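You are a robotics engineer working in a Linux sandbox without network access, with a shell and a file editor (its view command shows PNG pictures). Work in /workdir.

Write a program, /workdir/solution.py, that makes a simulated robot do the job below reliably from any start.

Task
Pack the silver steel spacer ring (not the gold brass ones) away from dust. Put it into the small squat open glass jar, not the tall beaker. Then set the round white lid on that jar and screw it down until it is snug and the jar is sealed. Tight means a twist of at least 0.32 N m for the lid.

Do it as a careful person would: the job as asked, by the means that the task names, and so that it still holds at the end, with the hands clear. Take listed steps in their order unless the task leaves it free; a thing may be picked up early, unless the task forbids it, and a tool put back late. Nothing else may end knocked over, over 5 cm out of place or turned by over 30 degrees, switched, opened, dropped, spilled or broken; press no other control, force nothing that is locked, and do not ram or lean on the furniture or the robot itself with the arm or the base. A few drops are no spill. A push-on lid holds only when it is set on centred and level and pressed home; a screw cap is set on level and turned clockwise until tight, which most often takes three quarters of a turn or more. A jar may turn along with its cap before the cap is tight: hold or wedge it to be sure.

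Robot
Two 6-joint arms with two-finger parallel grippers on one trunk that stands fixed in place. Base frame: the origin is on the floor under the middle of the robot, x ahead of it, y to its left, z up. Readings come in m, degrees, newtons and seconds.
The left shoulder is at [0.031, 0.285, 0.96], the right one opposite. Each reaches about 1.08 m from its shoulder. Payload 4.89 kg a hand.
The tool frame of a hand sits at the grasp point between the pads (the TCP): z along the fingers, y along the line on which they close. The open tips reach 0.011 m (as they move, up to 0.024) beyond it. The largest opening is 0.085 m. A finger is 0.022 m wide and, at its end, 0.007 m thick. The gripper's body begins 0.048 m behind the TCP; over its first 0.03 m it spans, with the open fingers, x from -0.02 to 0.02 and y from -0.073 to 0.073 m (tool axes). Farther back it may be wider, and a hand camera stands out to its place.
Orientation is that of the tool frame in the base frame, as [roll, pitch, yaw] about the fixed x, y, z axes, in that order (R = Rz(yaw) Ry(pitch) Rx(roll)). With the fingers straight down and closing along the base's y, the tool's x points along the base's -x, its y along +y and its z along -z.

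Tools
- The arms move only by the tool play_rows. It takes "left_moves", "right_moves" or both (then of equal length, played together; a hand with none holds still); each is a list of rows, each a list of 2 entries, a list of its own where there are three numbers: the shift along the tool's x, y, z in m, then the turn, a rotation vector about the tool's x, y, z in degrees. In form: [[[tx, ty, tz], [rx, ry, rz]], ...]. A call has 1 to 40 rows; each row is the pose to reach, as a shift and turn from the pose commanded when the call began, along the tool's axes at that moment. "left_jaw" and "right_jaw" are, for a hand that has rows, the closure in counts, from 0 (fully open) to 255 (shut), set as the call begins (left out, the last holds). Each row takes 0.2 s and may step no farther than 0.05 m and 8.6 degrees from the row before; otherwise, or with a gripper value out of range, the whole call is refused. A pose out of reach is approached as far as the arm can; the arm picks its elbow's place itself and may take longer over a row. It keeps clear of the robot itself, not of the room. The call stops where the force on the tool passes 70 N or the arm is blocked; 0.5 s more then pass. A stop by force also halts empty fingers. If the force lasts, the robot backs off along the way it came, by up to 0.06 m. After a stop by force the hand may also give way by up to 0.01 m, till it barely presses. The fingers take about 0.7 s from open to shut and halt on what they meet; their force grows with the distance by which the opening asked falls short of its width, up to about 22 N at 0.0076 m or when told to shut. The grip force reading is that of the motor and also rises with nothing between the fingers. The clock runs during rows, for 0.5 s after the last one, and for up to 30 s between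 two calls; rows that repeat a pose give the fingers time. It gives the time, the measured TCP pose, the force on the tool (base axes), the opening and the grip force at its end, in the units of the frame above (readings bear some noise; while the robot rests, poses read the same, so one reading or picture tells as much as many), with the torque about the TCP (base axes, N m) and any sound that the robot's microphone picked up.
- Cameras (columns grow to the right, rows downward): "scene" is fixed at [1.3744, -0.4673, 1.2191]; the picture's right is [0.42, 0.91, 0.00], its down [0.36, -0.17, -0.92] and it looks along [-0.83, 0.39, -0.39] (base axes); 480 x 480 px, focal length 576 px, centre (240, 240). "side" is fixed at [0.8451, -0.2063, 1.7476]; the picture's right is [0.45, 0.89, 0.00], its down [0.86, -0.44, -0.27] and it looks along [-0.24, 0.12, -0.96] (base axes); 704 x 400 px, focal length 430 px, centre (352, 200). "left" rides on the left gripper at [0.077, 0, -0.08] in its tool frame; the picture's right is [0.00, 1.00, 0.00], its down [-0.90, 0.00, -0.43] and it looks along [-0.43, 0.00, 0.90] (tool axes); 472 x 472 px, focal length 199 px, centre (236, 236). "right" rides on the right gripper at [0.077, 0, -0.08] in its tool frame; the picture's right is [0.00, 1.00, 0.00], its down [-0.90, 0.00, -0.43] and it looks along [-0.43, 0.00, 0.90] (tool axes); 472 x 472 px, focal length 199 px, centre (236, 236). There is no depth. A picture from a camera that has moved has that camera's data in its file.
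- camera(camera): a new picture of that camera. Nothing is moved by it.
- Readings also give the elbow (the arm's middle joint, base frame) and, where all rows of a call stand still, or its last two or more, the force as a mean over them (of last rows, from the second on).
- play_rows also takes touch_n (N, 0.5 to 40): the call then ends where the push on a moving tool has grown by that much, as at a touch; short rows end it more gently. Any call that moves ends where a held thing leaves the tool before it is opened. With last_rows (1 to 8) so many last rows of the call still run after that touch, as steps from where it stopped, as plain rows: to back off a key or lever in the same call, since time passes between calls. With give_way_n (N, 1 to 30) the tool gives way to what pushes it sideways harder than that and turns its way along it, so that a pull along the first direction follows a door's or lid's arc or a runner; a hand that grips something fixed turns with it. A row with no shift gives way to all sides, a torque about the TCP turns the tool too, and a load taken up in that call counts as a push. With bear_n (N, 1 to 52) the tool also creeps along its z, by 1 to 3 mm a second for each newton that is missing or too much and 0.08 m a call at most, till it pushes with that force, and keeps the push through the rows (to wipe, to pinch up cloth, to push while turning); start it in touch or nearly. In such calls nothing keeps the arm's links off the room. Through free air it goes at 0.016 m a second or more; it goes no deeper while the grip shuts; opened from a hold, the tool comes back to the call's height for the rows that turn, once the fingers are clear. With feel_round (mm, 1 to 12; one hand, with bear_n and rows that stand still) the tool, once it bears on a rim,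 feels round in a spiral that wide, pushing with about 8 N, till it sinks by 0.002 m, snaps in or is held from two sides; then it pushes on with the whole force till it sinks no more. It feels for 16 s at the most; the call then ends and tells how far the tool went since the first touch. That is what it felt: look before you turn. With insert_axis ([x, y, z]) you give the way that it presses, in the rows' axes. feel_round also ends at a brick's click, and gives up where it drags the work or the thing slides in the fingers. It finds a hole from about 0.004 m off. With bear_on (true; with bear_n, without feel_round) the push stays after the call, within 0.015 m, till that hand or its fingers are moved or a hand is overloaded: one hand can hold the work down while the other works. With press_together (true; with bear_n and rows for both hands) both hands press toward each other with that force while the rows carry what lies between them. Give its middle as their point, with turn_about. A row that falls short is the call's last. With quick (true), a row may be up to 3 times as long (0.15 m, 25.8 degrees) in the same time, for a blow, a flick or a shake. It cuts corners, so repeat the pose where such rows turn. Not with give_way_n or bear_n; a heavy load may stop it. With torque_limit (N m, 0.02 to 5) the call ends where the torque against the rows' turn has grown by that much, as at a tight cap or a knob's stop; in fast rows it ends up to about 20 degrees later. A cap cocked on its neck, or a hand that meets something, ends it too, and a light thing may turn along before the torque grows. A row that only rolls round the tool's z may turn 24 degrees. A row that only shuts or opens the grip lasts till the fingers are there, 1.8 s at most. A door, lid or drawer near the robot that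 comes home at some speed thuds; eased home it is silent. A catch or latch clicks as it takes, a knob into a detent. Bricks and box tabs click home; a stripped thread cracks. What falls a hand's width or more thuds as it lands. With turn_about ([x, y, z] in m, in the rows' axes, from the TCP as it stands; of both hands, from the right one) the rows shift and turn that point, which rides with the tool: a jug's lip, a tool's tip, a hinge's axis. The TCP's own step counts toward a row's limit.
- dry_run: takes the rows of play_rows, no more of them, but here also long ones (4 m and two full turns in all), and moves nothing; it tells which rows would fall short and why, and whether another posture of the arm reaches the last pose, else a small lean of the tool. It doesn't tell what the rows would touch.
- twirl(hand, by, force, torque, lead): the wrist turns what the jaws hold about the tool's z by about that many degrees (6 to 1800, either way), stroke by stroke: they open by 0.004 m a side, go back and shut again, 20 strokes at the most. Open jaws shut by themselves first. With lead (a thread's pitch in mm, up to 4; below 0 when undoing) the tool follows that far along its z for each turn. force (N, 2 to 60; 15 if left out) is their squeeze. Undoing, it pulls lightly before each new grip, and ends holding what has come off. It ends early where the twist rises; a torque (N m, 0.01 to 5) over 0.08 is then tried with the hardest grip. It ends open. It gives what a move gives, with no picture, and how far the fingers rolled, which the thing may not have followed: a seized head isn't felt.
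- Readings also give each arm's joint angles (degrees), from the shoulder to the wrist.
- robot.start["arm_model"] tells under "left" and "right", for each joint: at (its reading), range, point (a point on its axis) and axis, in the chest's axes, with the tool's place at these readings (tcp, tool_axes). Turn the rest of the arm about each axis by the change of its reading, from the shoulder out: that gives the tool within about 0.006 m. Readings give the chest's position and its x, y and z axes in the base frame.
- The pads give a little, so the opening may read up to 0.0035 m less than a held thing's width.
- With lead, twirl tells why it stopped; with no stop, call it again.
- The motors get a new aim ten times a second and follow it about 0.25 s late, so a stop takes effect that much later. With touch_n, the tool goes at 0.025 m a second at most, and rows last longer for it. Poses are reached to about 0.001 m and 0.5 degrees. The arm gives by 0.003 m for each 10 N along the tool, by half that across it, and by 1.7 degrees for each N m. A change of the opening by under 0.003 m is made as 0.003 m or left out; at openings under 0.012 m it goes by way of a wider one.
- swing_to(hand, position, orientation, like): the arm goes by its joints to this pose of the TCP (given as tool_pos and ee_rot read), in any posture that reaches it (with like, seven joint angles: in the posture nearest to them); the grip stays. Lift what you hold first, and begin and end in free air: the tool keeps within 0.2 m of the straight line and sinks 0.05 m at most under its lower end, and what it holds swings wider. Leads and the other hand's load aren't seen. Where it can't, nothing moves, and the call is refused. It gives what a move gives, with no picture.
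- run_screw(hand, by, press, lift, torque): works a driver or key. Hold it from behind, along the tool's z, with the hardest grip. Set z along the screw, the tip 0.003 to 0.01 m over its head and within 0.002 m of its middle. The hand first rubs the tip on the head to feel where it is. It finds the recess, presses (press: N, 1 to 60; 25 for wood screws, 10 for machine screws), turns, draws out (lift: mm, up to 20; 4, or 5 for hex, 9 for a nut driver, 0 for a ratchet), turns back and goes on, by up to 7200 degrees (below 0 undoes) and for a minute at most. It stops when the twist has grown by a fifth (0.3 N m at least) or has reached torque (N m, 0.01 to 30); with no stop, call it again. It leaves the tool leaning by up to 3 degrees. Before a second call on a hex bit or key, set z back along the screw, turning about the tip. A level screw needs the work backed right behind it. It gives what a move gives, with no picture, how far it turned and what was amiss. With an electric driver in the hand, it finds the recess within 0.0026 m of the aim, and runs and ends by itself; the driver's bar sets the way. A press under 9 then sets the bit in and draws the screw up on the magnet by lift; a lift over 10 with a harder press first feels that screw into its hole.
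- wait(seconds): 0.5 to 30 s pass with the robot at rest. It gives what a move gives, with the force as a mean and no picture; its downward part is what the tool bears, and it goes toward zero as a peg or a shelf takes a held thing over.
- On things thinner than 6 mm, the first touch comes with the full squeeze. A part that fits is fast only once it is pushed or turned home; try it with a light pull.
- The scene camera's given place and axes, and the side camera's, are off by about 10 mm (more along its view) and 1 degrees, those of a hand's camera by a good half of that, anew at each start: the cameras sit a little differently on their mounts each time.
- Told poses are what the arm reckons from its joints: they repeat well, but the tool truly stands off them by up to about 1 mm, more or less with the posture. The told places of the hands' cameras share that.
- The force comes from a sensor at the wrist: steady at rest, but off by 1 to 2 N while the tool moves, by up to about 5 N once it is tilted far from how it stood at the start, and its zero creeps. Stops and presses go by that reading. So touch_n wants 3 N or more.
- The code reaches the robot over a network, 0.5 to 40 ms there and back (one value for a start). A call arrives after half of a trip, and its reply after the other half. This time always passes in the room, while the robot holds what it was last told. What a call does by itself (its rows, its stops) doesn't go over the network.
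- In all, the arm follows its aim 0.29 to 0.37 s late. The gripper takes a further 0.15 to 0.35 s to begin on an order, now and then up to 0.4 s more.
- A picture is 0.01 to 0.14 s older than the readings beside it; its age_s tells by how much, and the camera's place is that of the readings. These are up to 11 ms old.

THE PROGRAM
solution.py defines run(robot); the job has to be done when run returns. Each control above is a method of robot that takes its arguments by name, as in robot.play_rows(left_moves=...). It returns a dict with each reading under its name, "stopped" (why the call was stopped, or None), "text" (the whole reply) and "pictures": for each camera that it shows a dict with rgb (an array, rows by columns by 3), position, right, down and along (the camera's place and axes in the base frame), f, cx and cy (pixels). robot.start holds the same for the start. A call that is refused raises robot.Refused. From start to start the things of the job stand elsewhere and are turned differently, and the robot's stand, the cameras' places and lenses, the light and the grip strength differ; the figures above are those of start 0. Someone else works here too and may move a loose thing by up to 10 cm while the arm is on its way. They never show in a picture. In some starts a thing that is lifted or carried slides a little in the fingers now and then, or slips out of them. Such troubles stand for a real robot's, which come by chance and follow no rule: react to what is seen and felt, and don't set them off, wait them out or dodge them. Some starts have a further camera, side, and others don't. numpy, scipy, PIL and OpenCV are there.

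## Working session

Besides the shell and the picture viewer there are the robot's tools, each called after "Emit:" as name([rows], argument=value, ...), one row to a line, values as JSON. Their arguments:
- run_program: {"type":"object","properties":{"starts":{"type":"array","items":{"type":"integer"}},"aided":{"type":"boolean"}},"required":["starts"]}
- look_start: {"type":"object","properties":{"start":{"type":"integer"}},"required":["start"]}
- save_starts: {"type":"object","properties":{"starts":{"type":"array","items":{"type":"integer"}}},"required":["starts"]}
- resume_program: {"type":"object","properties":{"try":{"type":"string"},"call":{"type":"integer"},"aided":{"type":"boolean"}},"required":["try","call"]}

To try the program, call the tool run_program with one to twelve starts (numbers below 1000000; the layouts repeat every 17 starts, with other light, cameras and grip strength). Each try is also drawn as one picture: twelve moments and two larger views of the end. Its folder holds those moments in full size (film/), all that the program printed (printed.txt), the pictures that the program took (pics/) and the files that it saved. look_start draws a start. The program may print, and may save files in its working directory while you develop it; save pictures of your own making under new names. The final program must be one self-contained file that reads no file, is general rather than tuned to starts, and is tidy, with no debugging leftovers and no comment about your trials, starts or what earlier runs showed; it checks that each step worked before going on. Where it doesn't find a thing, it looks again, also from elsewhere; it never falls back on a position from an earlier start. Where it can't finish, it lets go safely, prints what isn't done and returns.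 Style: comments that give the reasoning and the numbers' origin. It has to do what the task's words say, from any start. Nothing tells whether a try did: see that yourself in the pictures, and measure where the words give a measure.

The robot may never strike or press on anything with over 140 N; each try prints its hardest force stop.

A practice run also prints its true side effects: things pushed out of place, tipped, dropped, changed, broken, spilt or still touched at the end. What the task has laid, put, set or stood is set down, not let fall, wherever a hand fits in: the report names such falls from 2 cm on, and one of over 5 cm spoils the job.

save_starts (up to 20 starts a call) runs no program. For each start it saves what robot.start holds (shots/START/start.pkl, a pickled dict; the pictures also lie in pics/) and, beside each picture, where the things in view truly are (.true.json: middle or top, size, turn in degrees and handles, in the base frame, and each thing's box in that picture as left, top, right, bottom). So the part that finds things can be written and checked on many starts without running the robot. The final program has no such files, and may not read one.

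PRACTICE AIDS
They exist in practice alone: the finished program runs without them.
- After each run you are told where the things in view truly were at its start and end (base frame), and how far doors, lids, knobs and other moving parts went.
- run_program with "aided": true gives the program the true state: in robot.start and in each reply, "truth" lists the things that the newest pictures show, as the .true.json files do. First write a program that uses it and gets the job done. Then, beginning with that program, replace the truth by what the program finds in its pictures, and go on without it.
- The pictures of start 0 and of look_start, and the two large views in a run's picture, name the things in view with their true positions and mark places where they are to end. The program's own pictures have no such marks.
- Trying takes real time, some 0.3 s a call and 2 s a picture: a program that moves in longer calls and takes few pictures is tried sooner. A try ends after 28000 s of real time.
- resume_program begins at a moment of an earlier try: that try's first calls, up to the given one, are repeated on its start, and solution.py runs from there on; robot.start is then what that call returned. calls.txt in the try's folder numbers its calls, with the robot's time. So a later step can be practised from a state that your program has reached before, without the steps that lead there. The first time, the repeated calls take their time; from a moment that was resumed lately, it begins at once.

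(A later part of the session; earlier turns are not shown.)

Emit:
run_program(starts=[39,42,35,36,37,41,43,44,47,56], aided=true)

```text
start 39: the program ran to its end; ended at 907 s after 410 calls; force stops 0; side effects: edge spacer is still touched; picture: runs/029_start39/film.png
truly, at the start (base frame, m): steel spacer middle [0.588, -0.1, 0.765], turned -19.0 degrees; crystal jar middle [0.246, 0.15, 0.786], turned 131.0 degrees; lid middle [0.535, 0.585, 0.943], turned -90.0 degrees; upper mirror knob middle [0.517, -0.032, 0.862], turned to 0.0 degrees (shut 0.0, open 120.0); deionised water bottle middle [0.535, 0.585, 0.854], turned -90.0 degrees; waveplate lever middle [0.564, -0.229, 0.854], turned to -0.0 degrees (shut 0.0, open 46.0); lab beaker middle [0.535, 0.49, 0.807], turned -90.0 degrees; lower mirror knob middle [0.541, -0.008, 0.828], turned to 0.0 degrees (shut 0.0, open 120.0); acrylic cleaner dish middle [0.621, 0.463, 0.772], turned -90.0 degrees; vent valve knob middle [0.732, 0.49, 0.819], turned to 0.0 degrees (shut 0.0, open 90.0); pump line valve knob middle [0.732, 0.415, 0.819], turned to 0.0 degrees (shut 0.0, open 90.0); thumbscrew middle [0.508, 0.333, 0.775], turned -90.0 degrees; sensor dust cap middle [0.771, -0.051, 0.845], turned -90.0 degrees; wiping sponge middle [0.61, 0.335, 0.776]; cured mirror middle [0.483, -0.2, 0.768], turned -98.0 degrees; thumbscrew middle [0.532, 0.31, 0.775], turned -90.0 degrees
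truly, at the end (base frame, m): steel spacer middle [0.253, 0.146, 0.837], turned -51.0 degrees; crystal jar middle [0.246, 0.15, 0.786], turned 131.0 degrees; lid middle [0.4, 0.13, 0.766], turned -90.0 degrees; lab beaker middle [0.535, 0.49, 0.807], turned -90.0 degrees; deionised water bottle middle [0.535, 0.585, 0.854], turned -90.0 degrees; thumbscrew middle [0.508, 0.333, 0.775], turned -90.0 degrees; long optical post middle [0.51, 0.18, 0.803], turned -90.0 degrees; short optical post middle [0.51, 0.14, 0.791], turned -90.0 degrees; thumbscrew middle [0.532, 0.31, 0.775], turned -90.0 degrees; post rack middle [0.51, 0.12, 0.773], turned -90.0 degrees; screw tray middle [0.52, 0.3, 0.771], turned -90.0 degrees; thumbscrew middle [0.508, 0.287, 0.775], turned -90.0 degrees; wiping sponge middle [0.61, 0.335, 0.776]; acrylic cleaner dish middle [0.621, 0.463, 0.772], turned -90.0 degrees; thumbscrew middle [0.532, 0.264, 0.775], turned -90.0 degrees; upper mirror knob middle [0.517, -0.032, 0.862], turned to 0.0 degrees (shut 0.0, open 120.0)
truly, parts that move: upper mirror knob turns from 0 (shut) to 120 (open) degrees: 0 at the start, 0 to 0 on the way, 0 at the end; waveplate lever turns from 0 (shut) to 46 (open) degrees: -0 at the start, -0 to -0 on the way, -0 at the end; lower mirror knob turns from 0 (shut) to 120 (open) degrees: 0 at the start, 0 to 0 on the way, 0 at the end; vent valve knob turns from 0 (shut) to 90 (open) degrees: 0 at the start, 0 to 0 on the way, 0 at the end; pump line valve knob turns from 0 (shut) to 90 (open) degrees: 0 at the start, 0 to 0 on the way, 0 at the end; filter wheel turns from 0 (shut) to 270 (open) degrees: 0 at the start, 0 to 0 on the way, 0 at the end; pump button slides from 0 (shut) to 4 (open) mm: -0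 at the start, -0 to -0 on the way, -0 at the end; beam shutter slides from 0 (shut) to 25 (open) mm: 0 at the start, 0 to 0 on the way, 0 at the end
Once more: the jaws missed the steel spacer
Once more: the fingers did not come down beside the steel spacer
Once more: the right arm stopped short (stopped in row 8 (right hand): the held thing left the tool; the commanded pose is now the measured one)
Once more: the right arm stopped short (stopped in row 5 (right hand): the held thing left the tool; the commanded pose is now the measured one)
Once more: the right arm stopped short (None)
Once more: the left arm stopped short (None)
Once more: the left arm stopped short (None)
Once more: the left arm stopped short (None)
Once more: the left arm stopped short (None)
Once more: the left arm stopped short (None)
Once more: the left arm stopped short (None)
Once more: the left arm stopped short (None)
Stopped: twelve attempts failed. Not done: putting the spacer in the jar, setting the lid on, screwing the lid tight, putting the jar back.
The hands stay where they are: the left arm stopped short (None)

start 42: the program ran to its end; ended at 1148 s after 560 calls; force stops 0; side effects: none; picture: runs/029_start42/film.png
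truly, at the start (base frame, m): steel spacer middle [0.961, 0.631, 0.765], turned -15.0 degrees; crystal jar middle [0.594, 0.59, 0.786], turned 158.0 degrees
truly, at the end (base frame, m): steel spacer middle [1.024, 0.698, 0.765], turned -15.0 degrees; crystal jar middle [0.594, 0.59, 0.786], turned 158.0 degrees
truly, parts that move: upper mirror knob turns from 0 (shut) to 120 (open) degrees: 0 at the start, 0 to 0 on the way, 0 at the end; lower mirror knob turns from 0 (shut) to 120 (open) degrees: 0 at the start, 0 to 0 on the way, 0 at the end; waveplate lever turns from 0 (shut) to 46 (open) degrees: -0 at the start, -0 to -0 on the way, -0 at the end; filter wheel turns from 0 (shut) to 270 (open) degrees: 0 at the start, 0 to 0 on the way, 0 at the end; meter power button slides from 0 (shut) to 4 (open) mm: -0 at the start, -0 to -0 on the way, -0 at the end; curing start button slides from 0 (shut) to 4 (open) mm: -0 at the start, -0 to -0 on the way, -0 at the end
Once more: the jaws missed the steel spacer
Once more: no way to take the steel spacer to the jar
Once more: no way to take the steel spacer to the jar
Once more: no way to take the steel spacer to the jar
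Once more: no way to take the steel spacer to the jar
Once more: no way to take the steel spacer to the jar
Once more: no way to take the steel spacer to the jar
Once more: no way to take the steel spacer to the jar
Once more: no way to take the steel spacer to the jar
Once more: no way to take the steel spacer to the jar
Once more: no way to take the steel spacer to the jar
Once more: no way to take the steel spacer to the jar
Stopped: twelve attempts failed. Not done: putting the spacer in the jar, setting the lid on, screwing the lid tight, putting the jar back.

start 35: the program ran to its end; ended at 545 s after 231 calls; force stops 0; side effects: none; picture: runs/029_start35/film.png
truly, at the start (base frame, m): steel spacer middle [0.81, 0.083, 0.765], turned 175.0 degrees; crystal jar middle [0.895, 0.172, 0.786], turned -150.0 degrees
truly, at the end (base frame, m): steel spacer middle [0.898, 0.172, 0.769], turned -179.0 degrees; crystal jar middle [0.897, 0.171, 0.786], turned -43.0 degrees
truly, parts that move: upper mirror knob turns from 0 (shut) to 120 (open) degrees: 0 at the start, 0 to 0 on the way, 0 at the end; lower mirror knob turns from 0 (shut) to 120 (open) degrees: 0 at the start, 0 to 0 on the way, 0 at the end
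The spacer is in the jar; the lid was turned 260 degrees, to 0.48 N m.

start 36: the program ran to its end; ended at 754 s after 358 calls; force stops 0; side effects: none; picture: runs/029_start36/film.png
truly, at the start (base frame, m): steel spacer middle [0.752, -0.091, 0.765], turned 114.0 degrees; crystal jar middle [0.801, 0.032, 0.786], turned 120.0 degrees
truly, at the end (base frame, m): steel spacer middle [0.804, 0.03, 0.769], turned 15.0 degrees; crystal jar middle [0.807, 0.029, 0.786], turned 118.0 degrees
truly, parts that move: upper mirror knob turns from 0 (shut) to 120 (open) degrees: 0 at the start, 0 to 0 on the way, 0 at the end; lower mirror knob turns from 0 (shut) to 120 (open) degrees: 0 at the start, 0 to 0 on the way, 0 at the end; waveplate lever turns from 0 (shut) to 46 (open) degrees: -0 at the start, -0 to -0 on the way, -0 at the end; pump button slides from 0 (shut) to 4 (open) mm: -0 at the start, -0 to -0 on the way, -0 at the end
Once more: the lid did not settle on the jar
The spacer is in the jar; the lid was turned 263 degrees, to 0.52 N m.

start 37: the program ran to its end; ended at 655 s after 285 calls; force stops 0; side effects: none; picture: runs/029_start37/film.png
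truly, at the start (base frame, m): steel spacer middle [0.802, -0.276, 0.765], turned 43.0 degrees; crystal jar middle [0.924, -0.121, 0.786], turned 81.0 degrees
truly, at the end (base frame, m): steel spacer middle [0.927, -0.12, 0.769], turned 141.0 degrees; crystal jar middle [0.926, -0.121, 0.786], turned 88.0 degrees
truly, parts that move: upper mirror knob turns from 0 (shut) to 120 (open) degrees: 0 at the start, 0 to 0 on the way, 0 at the end; lower mirror knob turns from 0 (shut) to 120 (open) degrees: 0 at the start, 0 to 0 on the way, 0 at the end; waveplate lever turns from 0 (shut) to 46 (open) degrees: -0 at the start, -0 to -0 on the way, -0 at the end; filter wheel turns from 0 (shut) to 270 (open) degrees: 0 at the start, 0 to 0 on the way, 0 at the end
Once more: the right arm stopped short (stopped in row 11 (right hand): the held thing left the tool; the commanded pose is now the measured one)
The spacer is in the jar; the lid was turned 263 degrees, to 0.56 N m.

start 41: the program ran to its end; ended at 489 s after 205 calls; force stops 0; side effects: none; picture: runs/029_start41/film.png
truly, at the start (base frame, m): steel spacer middle [0.795, -0.254, 0.765], turned -78.0 degrees; crystal jar middle [0.815, 0.098, 0.786], turned 19.0 degrees
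truly, at the end (base frame, m): steel spacer middle [0.814, 0.096, 0.769], turned -107.0 degrees; crystal jar middle [0.815, 0.097, 0.786], turned 19.0 degrees
truly, parts that move: upper mirror knob turns from 0 (shut) to 120 (open) degrees: 0 at the start, 0 to 0 on the way, 0 at the end; lower mirror knob turns from 0 (shut) to 120 (open) degrees: 0 at the start, 0 to 0 on the way, 0 at the end; waveplate lever turns from 0 (shut) to 46 (open) degrees: -0 at the start, -0 to -0 on the way, -0 at the end
The spacer is in the jar; the lid was turned 262 degrees, to 0.48 N m.

start 43: the program ran to its end; ended at 1355 s after 644 calls; force stops 0; side effects: none; picture: runs/029_start43/film.png
truly, at the start (base frame, m): steel spacer middle [0.907, -0.165, 0.765], turned 14.0 degrees; crystal jar middle [0.791, 0.223, 0.786], turned -9.0 degrees
truly, at the end (base frame, m): steel spacer middle [0.882, -0.103, 0.765], turned 17.0 degrees; crystal jar middle [0.791, 0.223, 0.786], turned -9.0 degrees
truly, parts that move: upper mirror knob turns from 0 (shut) to 120 (open) degrees: 0 at the start, 0 to 0 on the way, 0 at the end; lower mirror knob turns from 0 (shut) to 120 (open) degrees: 0 at the start, 0 to 0 on the way, 0 at the end; waveplate lever turns from 0 (shut) to 46 (open) degrees: -0 at the start, -0 to -0 on the way, -0 at the end
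Once more: the right arm stopped short (stopped in row 8 (right hand): the held thing left the tool; the commanded pose is now the measured one)
Once more: the fingers did not come down beside the spacer on its edge
Once more: the fingers did not come down beside the spacer on its edge
Once more: the fingers did not come down beside the spacer on its edge
Once more: the fingers did not come down beside the spacer on its edge
Once more: the fingers did not come down beside the spacer on its edge
Once more: the fingers did not come down beside the spacer on its edge
Once more: the fingers did not come down beside the spacer on its edge
Once more: the fingers did not come down beside the spacer on its edge
Once more: the fingers did not come down beside the spacer on its edge
Once more: the fingers did not come down beside the spacer on its edge
Once more: no clear way for the left arm
Stopped: twelve attempts failed. Not done: putting the spacer in the jar, setting the lid on, screwing the lid tight, putting the jar back.

start 44: the program ran to its end; ended at 825 s after 350 calls; force stops 0; side effects: none; picture: runs/029_start44/film.png
truly, at the start (base frame, m): steel spacer middle [0.929, -0.075, 0.765], turned -118.0 degrees; crystal jar middle [0.798, 0.199, 0.786], turned -177.0 degrees
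truly, at the end (base frame, m): steel spacer middle [0.8, 0.199, 0.769], turned -138.0 degrees; crystal jar middle [0.799, 0.199, 0.786], turned -178.0 degrees
truly, parts that move: upper mirror knob turns from 0 (shut) to 120 (open) degrees: 0 at the start, 0 to 0 on the way, 0 at the end; lower mirror knob turns from 0 (shut) to 120 (open) degrees: 0 at the start, 0 to 0 on the way, 0 at the end; waveplate lever turns from 0 (shut) to 46 (open) degrees: -0 at the start, -0 to -0 on the way, -0 at the end
Once more: the jaws missed the steel spacer
Once more: the right arm stopped short (stopped in row 5 (right hand): the held thing left the tool; the commanded pose is now the measured one)
The spacer is in the jar; the lid was turned 262 degrees, to 0.48 N m.

start 47: the program ran to its end; ended at 590 s after 235 calls; force stops 0; side effects: none; picture: runs/029_start47/film.png
truly, at the start (base frame, m): steel spacer middle [0.829, -0.194, 0.765], turned -169.0 degrees; crystal jar middle [0.946, 0.084, 0.786], turned 105.0 degrees
truly, at the end (base frame, m): steel spacer middle [0.947, 0.086, 0.769], turned 144.0 degrees; crystal jar middle [0.947, 0.086, 0.786], turned 97.0 degrees
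truly, parts that move: upper mirror knob turns from 0 (shut) to 120 (open) degrees: 0 at the start, 0 to 0 on the way, 0 at the end; lower mirror knob turns from 0 (shut) to 120 (open) degrees: 0 at the start, 0 to 0 on the way, 0 at the end; waveplate lever turns from 0 (shut) to 46 (open) degrees: -0 at the start, -0 to -0 on the way, -0 at the end
The spacer is in the jar; the lid was turned 263 degrees, to 0.50 N m.

start 56: the program ran to its end; ended at 1384 s after 625 calls; force stops 1, the hardest at 70 N; side effects: none; picture: runs/029_start56/film.png
truly, at the start (base frame, m): steel spacer middle [0.588, -0.1, 0.765], turned -19.0 degrees; crystal jar middle [0.246, 0.15, 0.786], turned 131.0 degrees; lid middle [0.535, 0.585, 0.943], turned -90.0 degrees; upper mirror knob middle [0.517, -0.032, 0.862], turned to 0.0 degrees (shut 0.0, open 120.0); waveplate lever middle [0.564, -0.229, 0.854], turned to -0.0 degrees (shut 0.0, open 46.0); lower mirror knob middle [0.541, -0.008, 0.828], turned to 0.0 degrees (shut 0.0, open 120.0); pump line valve knob middle [0.732, 0.415, 0.819], turned to 0.0 degrees (shut 0.0, open 90.0); vent valve knob middle [0.732, 0.49, 0.819], turned to 0.0 degrees (shut 0.0, open 90.0); pump button middle [0.732, 0.345, 0.813], slid to -0.0 (shut 0.0, open 0.004); lab beaker middle [0.535, 0.49, 0.807], turned -90.0 degrees; deionised water bottle middle [0.535, 0.585, 0.854], turned -90.0 degrees; acrylic cleaner dish middle [0.621, 0.463, 0.772], turned -90.0 degrees; wiping sponge middle [0.61, 0.335, 0.776]; vacuum box lid middle [0.873, 0.42, 0.866], turned to -0.0 degrees (shut 0.0, open 100.0); sensor dust cap middle [0.771, -0.051, 0.845], turned -90.0 degrees; cured mirror middle [0.483, -0.2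, 0.768], turned -98.0 degrees
truly, at the end (base frame, m): steel spacer middle [0.244, 0.144, 0.769], turned 173.0 degrees; crystal jar middle [0.246, 0.15, 0.786], turned -30.0 degrees; lid middle [0.535, 0.585, 0.943], turned -90.0 degrees; beam shutter middle [0.56, -0.492, 0.865], slid to 0.0 (shut 0.0, open 0.025); filter wheel middle [0.584, -0.418, 0.845], turned to 0.0 degrees (shut 0.0, open 270.0); lab beaker middle [0.535, 0.49, 0.807], turned -90.0 degrees; deionised water bottle middle [0.535, 0.585, 0.854], turned -90.0 degrees; waveplate lever middle [0.564, -0.229, 0.854], turned to -0.0 degrees (shut 0.0, open 46.0); thumbscrew middle [0.508, 0.333, 0.775], turned -90.0 degrees; hex key middle [0.485, -0.34, 0.762], turned -90.0 degrees; thumbscrew middle [0.532, 0.31, 0.775], turned -90.0 degrees; thumbscrew middle [0.508, 0.287, 0.775], turned -90.0 degrees; screw tray middle [0.52, 0.3, 0.771], turned -90.0 degrees; beam block on its post middle [0.72, -0.41, 0.825], turned 0.0 degrees; wiping sponge middle [0.61, 0.335, 0.776]; acrylic cleaner dish middle [0.621, 0.463, 0.772], turned -90.0 degrees
truly, parts that move: upper mirror knob turns from 0 (shut) to 120 (open) degrees: 0 at the start, 0 to 0 on the way, 0 at the end; waveplate lever turns from 0 (shut) to 46 (open) degrees: -0 at the start, -0 to -0 on the way, -0 at the end; lower mirror knob turns from 0 (shut) to 120 (open) degrees: 0 at the start, 0 to 0 on the way, 0 at the end; pump line valve knob turns from 0 (shut) to 90 (open) degrees: 0 at the start, 0 to 0 on the way, 0 at the end; vent valve knob turns from 0 (shut) to 90 (open) degrees: 0 at the start, 0 to 0 on the way, 0 at the end; pump button slides from 0 (shut) to 4 (open) mm: -0 at the start, -0 to -0 on the way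, -0 at the end; vacuum box lid turns from 0 (shut) to 100 (open) degrees: -0 at the start, -0 to -0 on the way, -0 at the end; filter wheel turns from 0 (shut) to 270 (open) degrees: 0 at the start, 0 to 0 on the way, 0 at the end
Once more: the jaws missed the steel spacer
Once more: the right arm stopped short (None)
Once more: the right arm stopped short (None)
Once more: the right arm stopped short (None)
Once more: the right arm stopped short (stopped in row 3 (right hand): the force on the tool passed its limit at 70 N (the readings are from after the stop); the commanded pose is now the measured one)
Once more: the right arm stopped short (None)
Once more: the right arm stopped short (stopped in row 14 (right hand): the held thing left the tool; the commanded pose is now the measured one)
Once more: the right arm stopped short (stopped in row 5 (right hand): the held thing left the tool; the commanded pose is now the measured one)
Once more: the left arm stopped short (stopped in row 5 (left hand): the held thing left the tool; the commanded pose is now the measured one)
The spacer is in the jar; the lid was turned 263 degrees, to 0.48 N m.
```

```bash
cd /workdir; ls; wc -l src/*; cat src/a_head.py src/c_arm.py
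```

```text
__pycache__
build.sh
cal2.py
cal_all.py
cnt.txt
data
dv.py
ed.py
exlib.py
f.sh
lg.sh
main.py
mont.py
p1.py
p10.py
p11.py
p2.py
p3.py
p4.py
p5.py
p6.py
p7.py
p8.py
p9.py
pics
probe1.py
probe2.py
probe3.py
probe4.py
res.py
runs
shots
solution.py
src
src_015
src_018
src_026
src_029
st.py
st2.py
start0
t1.py
t10.py
t11.py
t12.py
t13.py
t14.py
t15.py
t16.py
t17.py
t18.py
t19.py
t2.py
t20.py
t21.py
t22.py
t23.py
t24.py
t25.py
t26.py
t27.py
t3.py
t4.py
t5.py
t6.py
t7.py
t8.py
t9.py
v
vis.py
  129 src/a_head.py
  432 src/b_vision.py
  170 src/c_arm.py
  785 src/d_job.py
  101 src/z_dev.py
 1617 total
"""Pack the steel spacer in the small glass jar and screw the lid down.

The hand cameras map the bench and find the three things by their round edges. One hand lowers
the spacer into the jar and sets the lid on. Then one hand holds the jar from the side while the
other turns the lid until its wrist feels the twist that the task asks for, with a margin.

Lengths are in metres and angles in degrees. Heights count from the bench top. A pose is
(x, y, z, yaw, lean_x, lean_y): the tool points straight down, is leant by a level rotation vector
and then turned about the vertical. Such poses can be blended in a straight line.
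"""
from collections import namedtuple
from itertools import chain, islice

import cv2
import numpy as np
from scipy.spatial import cKDTree
from scipy.spatial.distance import cdist
from scipy.spatial.transform import Rotation

# Radii and heights are those of the parts; `grip` is the height down to which the fingertips go.
# The edges are the circles (radius, height) that each part shows from above. `sure` is the edge
# score (0 to 1) that lies between the part and its look-alikes.
Thing = namedtuple("Thing", "name radius height grip edges sure")
SPACER = Thing("steel spacer", 0.0125, 0.011, 0.003,
               ((0.0035, 0.012), (0.0118, 0.012), (0.013, 0.003)), 0.54)
LID = Thing("lid", 0.022, 0.013, 0.003, ((0.021, 0.013), (0.0225, 0.003)), 0.25)
JAR = Thing("jar", 0.026, 0.053, 0.016,
            ((0.019, 0.040), (0.0215, 0.042), (0.026, 0.026), (0.0185, 0.050), (0.0265, 0.004)), 0.42)
CAPPED = Thing("jar with its lid", 0.026, 0.060, 0.016, ((0.021, 0.059), (0.0225, 0.050)), 0.25)

# After a fall, the spacer may stand on its edge and the lid may lie open side up.
ON_EDGE = Thing("spacer on its edge", 0.0135, 0.025, 0.010, ((0.0125, 0.0125),), 0.35)
UPTURNED = Thing("upturned lid", 0.022, 0.013, 0.003, ((0.0197, 0.013), (0.022, 0.013)), 0.5)
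FORMS = (SPACER, ON_EDGE), (LID, UPTURNED), (CAPPED, JAR)

# A thing in a hand: the middle of its foot in the tool frame, the tilt that keeps it level, and
# the opening at which the jaws rest on it.
Load = namedtuple("Load", "thing foot tilt width")

JAR_FLOOR = 0.004      # thickness of the jar's bottom
LID_SEAT = 0.0465      # the lid's lower rim as it rests on the start of the thread
PITCH = 0.004          # the lid sinks by this much in a full turn
TIGHT = 0.32           # N m, from the task
SNUG = 0.48            # N m aimed for: half as much again covers the sensor's error

LIFT = 0.02            # a carried thing clears the rings and the lid, which are 13 mm high
OPEN = 0.0852          # largest opening of the jaws
CAMERA = np.array([0.077, 0.0, -0.08])     # hand camera in the tool frame
DOWN = np.diag([-1.0, 1.0, -1.0])          # tool axes with the fingers straight down
UP = np.array([0.0, 0.0, 1.0])


class Hitch(Exception):
    """A step did not go as planned; it may work when tried afresh."""


class Stuck(Exception):
    """The job cannot be finished."""


def first_of(choices, complaint):
    for choice in choices:
        return choice
    raise Stuck(complaint)


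def forms_of(thing):
    return next(forms for forms in FORMS if thing in forms)


def wrap(angle):
    return (angle + 180) % 360 - 180


def heading(vector):
    return np.degrees(np.arctan2(vector[1], vector[0]))


def direction(angle):
    return np.array([np.cos(np.radians(angle)), np.sin(np.radians(angle)), 0.0])


def turn(vector):
    return Rotation.from_rotvec(vector, degrees=True).as_matrix()


def axes(pose):
    return turn(UP * pose[3]) @ turn([pose[4], pose[5], 0]) @ DOWN


def pose_of(position, frame, near_yaw):
    """The pose of a tool frame, with the yaw that lies within half a turn of near_yaw."""
    back = -frame[:, 2]
    lean = direction(heading(back) + 90) * np.degrees(np.arccos(np.clip(back[2], -1, 1)))
    yaw = near_yaw + wrap(heading(turn(-lean) @ -frame[:, 0]) - near_yaw)
    return np.r_[position, yaw, (turn(-UP * yaw) @ lean)[:2]]


def shifted(pose, shift):
    return np.r_[pose[:3] + shift, pose[3:]]


def above(pose, rise):
    """The pose `rise` higher on its line of approach: plumb for 15 mm, then along the fingers."""
    along = axes(pose)[:, 2]
    slope = along / along[2] if along[2] < -0.6 else UP          # a level hand rises plumb
    return shifted(pose, min(rise, 0.015) * UP + max(rise - 0.015, 0) * slope)


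def spun(pose, angle):
    """The pose turned about the tool's own axis."""
    return np.r_[pose[:3], pose[3] + angle, (turn(-UP * angle) @ np.r_[pose[4:], 0])[:2]]


def pitched(pose, angle, point):
    """The pose with its tilt grown by an angle, about a level line through a point."""
    result = np.r_[pose[:5], pose[5] - angle]
    result[:3] = point + axes(result) @ axes(pose).T @ (pose[:3] - point)
    return result


def between(poses, step, angle):
    """Poses along a chain of straight stretches, at most step and angle apart."""
    out = []
    for a, b in zip(poses, poses[1:]):
        swing = abs(b[3] - a[3]) + np.linalg.norm(b[4:] - a[4:])
        count = int(np.ceil(max(np.linalg.norm(b[:3] - a[:3]) / step, swing / angle, 1e-6)))
        out += list(np.linspace(a, b, count + 1)[1:])
    return out


# ---------------------------------------------------------------------------------------- arms

def fingertip(opening):
    """How far the tips reach beyond the TCP: the fingers swing forward as they close."""
    return np.interp(opening, (0.0, 0.032, 0.045, 0.052, 0.065, OPEN),
                     (0.0238, 0.0234, 0.0217, 0.0205, 0.0174, 0.0107))


def hand_spheres(opening):
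    """Spheres (x, y, z, radius) in the tool frame that fill the gripper and its camera."""
    pad, tip = opening / 2, fingertip(opening)
    finger = [(x, pad + 0.0035, tip - back, 0.004) for x in (-0.007, 0, 0.007) for back in (0.004, 0.011, 0.018)]
    finger += [(x, pad + out, tip - back, radius) for x in (-0.005, 0.005) for out, back, radius in
               ((0.007, 0.027, 0.007), (0.013, 0.039, 0.010), (0.019, 0.052, 0.012))]
    finger += [(0, pad / 2 + 0.032, -0.06, 0.017), (0, pad / 4 + 0.042, -0.085, 0.017), (0, 0.015, -0.068, 0.02)]
    finger += [(-0.04, 0.007, z, 0.014) for z in (-0.093, -0.105)]                     # connector box
    finger += [(x, 0.011, z, 0.016) for x, z in ((0.073, -0.095), (0.092, -0.086))]    # camera
    body = [(0.05, 0, -0.11, 0.02), (0, 0, -0.115, 0.038), (0, 0, -0.15, 0.04), (0, 0, -0.19, 0.045)]
    return np.array(finger + [(x, -y, z, radius) for x, y, z, radius in finger] + body)


class Arm:
    """One arm: its kinematics (the link lengths are those of arm_model) and its motions."""

    def __init__(self, robot, name):
        self.robot, self.name = robot, name
        self.side = 1 if name == "right" else -1
        model = robot.start["arm_model"][name]
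        self.base = np.array(robot.start["chest position"]) + model["point"][0]
        self.limits = np.delete(model["range"], 2, axis=0)       # the third joint is a dummy
        self.flipped = False           # wrist folded over the top, to hold the tool nearly level
        self.opening = OPEN            # where the jaws came to rest; self.width is the newest reading
        self.shut = False
        self.load = None
        self.pose = np.zeros(6)
        self.read(robot.start)

    def read(self, reply):
        frame = Rotation.from_euler("xyz", reply[self.name + "_ee_rot"], degrees=True).as_matrix()
        self.pose = pose_of(reply[self.name + "_tool_pos"], frame, self.pose[3])
        self.width = reply[self.name + "_width"]
        self.force = np.array(reply[self.name + "_ft_force"])
        self.twist = reply[self.name + "_ft_torque"][2]
        return reply["stopped"]

    def bearing(self, place):
        """The heading from this arm's base to a place."""
        return heading(place[:2] - self.base[:2])

    def span(self, place):
        return np.linalg.norm(place[:2] - self.base[:2])

    def posture(self, pose, flipped):
        """The joint angles for a pose and the corners of the arm's links; None if out of reach."""
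        frame, flip = axes(pose), -1 if flipped else 1
        along = frame[:, 2]
        wrist = pose[:3] - 0.242 * along
        if self.span(wrist) < 0.2:
            return None
        swing = self.bearing(wrist) - np.degrees(np.arcsin(self.side * 0.134 / self.span(wrist)))
        ahead, inward = direction(swing), self.side * direction(swing + 90)
        pitch = np.arctan2(-flip * along @ ahead, -flip * along[2])
        link = ahead * np.cos(pitch) - UP * np.sin(pitch)
        knuckle = wrist - 0.1 * link
        out, rise = (knuckle - self.base) @ ahead, knuckle[2] - self.base[2]
        cosine = (out ** 2 + rise ** 2 - 0.425 ** 2 - 0.392 ** 2) / (2 * 0.425 * 0.392)
        if abs(cosine) > 1:
            return None
        bend = np.arccos(cosine)
        shoulder = np.arctan2(out, rise) - np.arctan2(0.392 * np.sin(bend), 0.425 + 0.392 * cosine)
        roll = np.arctan2(np.cross(link, along) @ frame[:, 0], -link @ frame[:, 0])
        joints = np.r_[self.side * swing, np.degrees([shoulder, bend, shoulder + bend - pitch,
                                                      flip * np.arccos(along @ inward), self.side * roll])]
        joints[3] = (joints[3] + 76) % 360 - 76                  # into the middle of its range
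        margin = np.array([8, 8, 5 if flipped else 12, 8, 8, 6])  # a straight elbow is imprecise
        if (joints < self.limits[:, 0] + margin).any() or (joints > self.limits[:, 1] - margin).any():
            return None
        elbow = self.base + 0.425 * (ahead * np.sin(shoulder) + UP * np.cos(shoulder))
        return joints, (self.base + 0.138 * inward, elbow + 0.138 * inward, elbow,
                        knuckle - 0.134 * inward, knuckle, wrist)

    def spheres(self, pose, flipped, opening, load=None):
        """The arm, the hand and its load as spheres in the base frame; None if out of reach."""
        posture = self.posture(pose, flipped)
        if posture is None:
            return None
        corners, frame = posture[1], axes(pose)
        hand = hand_spheres(opening)
        parts = [np.c_[hand[:, :3] @ frame.T + pose[:3], hand[:, 3]]]
        for a, b, count in zip(corners, corners[1:], (6, 2, 7, 3, 3)):
            parts.append(np.c_[np.linspace(a, b, count + 1)[1:], np.full(count, 0.06)])
        if load:
            thing, foot = load[:2]
            parts.append([(*(pose[:3] + frame @ foot + (thing.radius - 0.006) * direction(angle) + height * UP), 0.007)
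                          for angle in range(0, 360, 45) for height in np.arange(0.006, thing.height, 0.012)])
        return np.concatenate(parts)

    def now(self):
        """The spheres of the arm as it stands; of the hand alone if a joint is near its limit."""
        spheres = self.spheres(self.pose, self.flipped, self.opening)
        return np.array([[*(self.pose[:3] + 0.12 * UP), 0.15]]) if spheres is None else spheres

    def play(self, rows, **options):
        return self.read(self.robot.play_rows(**{self.name + "_moves": rows}, **options))

    def move(self, *targets, step=0.04, **options):
        """Go through poses in straight lines. Returns why it stopped early, or None."""
        path = between([self.pose, *targets], step, 8)
        path += [path[-1]] * 2                                   # comes to rest, for sharp pictures
        for first in range(0, len(path), 38):
            start, frame = self.pose[:3], axes(self.pose)
            batch = path[first:first + 38]
            rows = [[list(frame.T @ (pose[:3] - start)),
                     list(Rotation.from_matrix(frame.T @ axes(pose)).as_rotvec(degrees=True))] for pose in batch]
            self.pose = batch[len(batch) // 2]                   # wherever it ends, the yaw is near this
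            stopped = self.play(rows, **options)
            if stopped:
                return stopped
        return None

    def go(self, *targets, **options):
        """A move that has to arrive."""
        stopped = self.move(*targets, **options)
        if not stopped and np.linalg.norm(self.pose[:3] - targets[-1][:3]) > 0.002:
            stopped = self.move(targets[-1], **options)          # a long move may not have settled
        if stopped or np.linalg.norm(self.pose[:3] - targets[-1][:3]) > 0.004:
            raise Hitch(f"the {self.name} arm stopped short ({stopped})")

    def swing(self, pose, flipped):
        """Go to a pose by the joints, which lets the wrist fold the other way."""
        reply = self.robot.swing_to(
            hand=self.name, position=list(pose[:3]), like=list(np.insert(self.posture(pose, flipped)[0], 2, 0)),
            orientation=list(Rotation.from_matrix(axes(pose)).as_euler("xyz", degrees=True)))
        self.pose, self.flipped = pose, reply[self.name + "_joint angles"][5] < 0
        if self.read(reply) or self.flipped != flipped:
            raise Hitch(f"the {self.name} wrist did not fold over")

    def jaws(self, opening):
        self.play([[[0, 0, 0], [0, 0, 0]]], **{self.name + "_jaw": int(round(255 * (1 - opening / OPEN)))})
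        self.opening, self.shut = opening or self.width, opening == 0

    def grips(self, thing):
        """Whether the jaws rest on something as wide as this thing; the pads give by up to 3.5 mm."""
        least = SPACER.height if thing is ON_EDGE else 2 * thing.radius
        return least - 0.0045 < self.width < 2 * thing.radius + 0.002

    def take_up(self, thing, foot):
        """Note that the jaws hold a thing whose foot is at this point; they have centred it."""
        self.load = Load(thing, axes(self.pose).T @ (foot - self.pose[:3]) * (1, 0, 1), -self.pose[5], self.width)

    def has_load(self):
        """Whether the jaws still rest where they took the load, or on the spacer in another way."""
        return abs(self.width - self.load.width) < 0.003 or self.load.thing is ON_EDGE and self.grips(ON_EDGE)

    def foot(self):
        return self.pose[:3] + axes(self.pose) @ self.load.foot

    def feel_down(self, pose, slack):
        """Sink onto a pose until something is touched, or slack beyond it.

        Returns how far above the pose the touch came, or None. The last stretch goes at 5 mm a
        second, so that the arm's lag adds only a few newtons to the 4 N that count as a touch.
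        """
        near = shifted(pose, (slack + 0.002) * UP)
        stopped = self.pose[2] > near[2] and self.move(near, step=0.004, touch_n=5)
        # Lag and the arm's give make a touch tell some 3 mm of commanded way after it happens.
        stopped = stopped or self.move(shifted(pose, -(slack + 0.003) * UP), step=0.001, touch_n=4)
        return self.pose[2] - pose[2] if stopped else None
```

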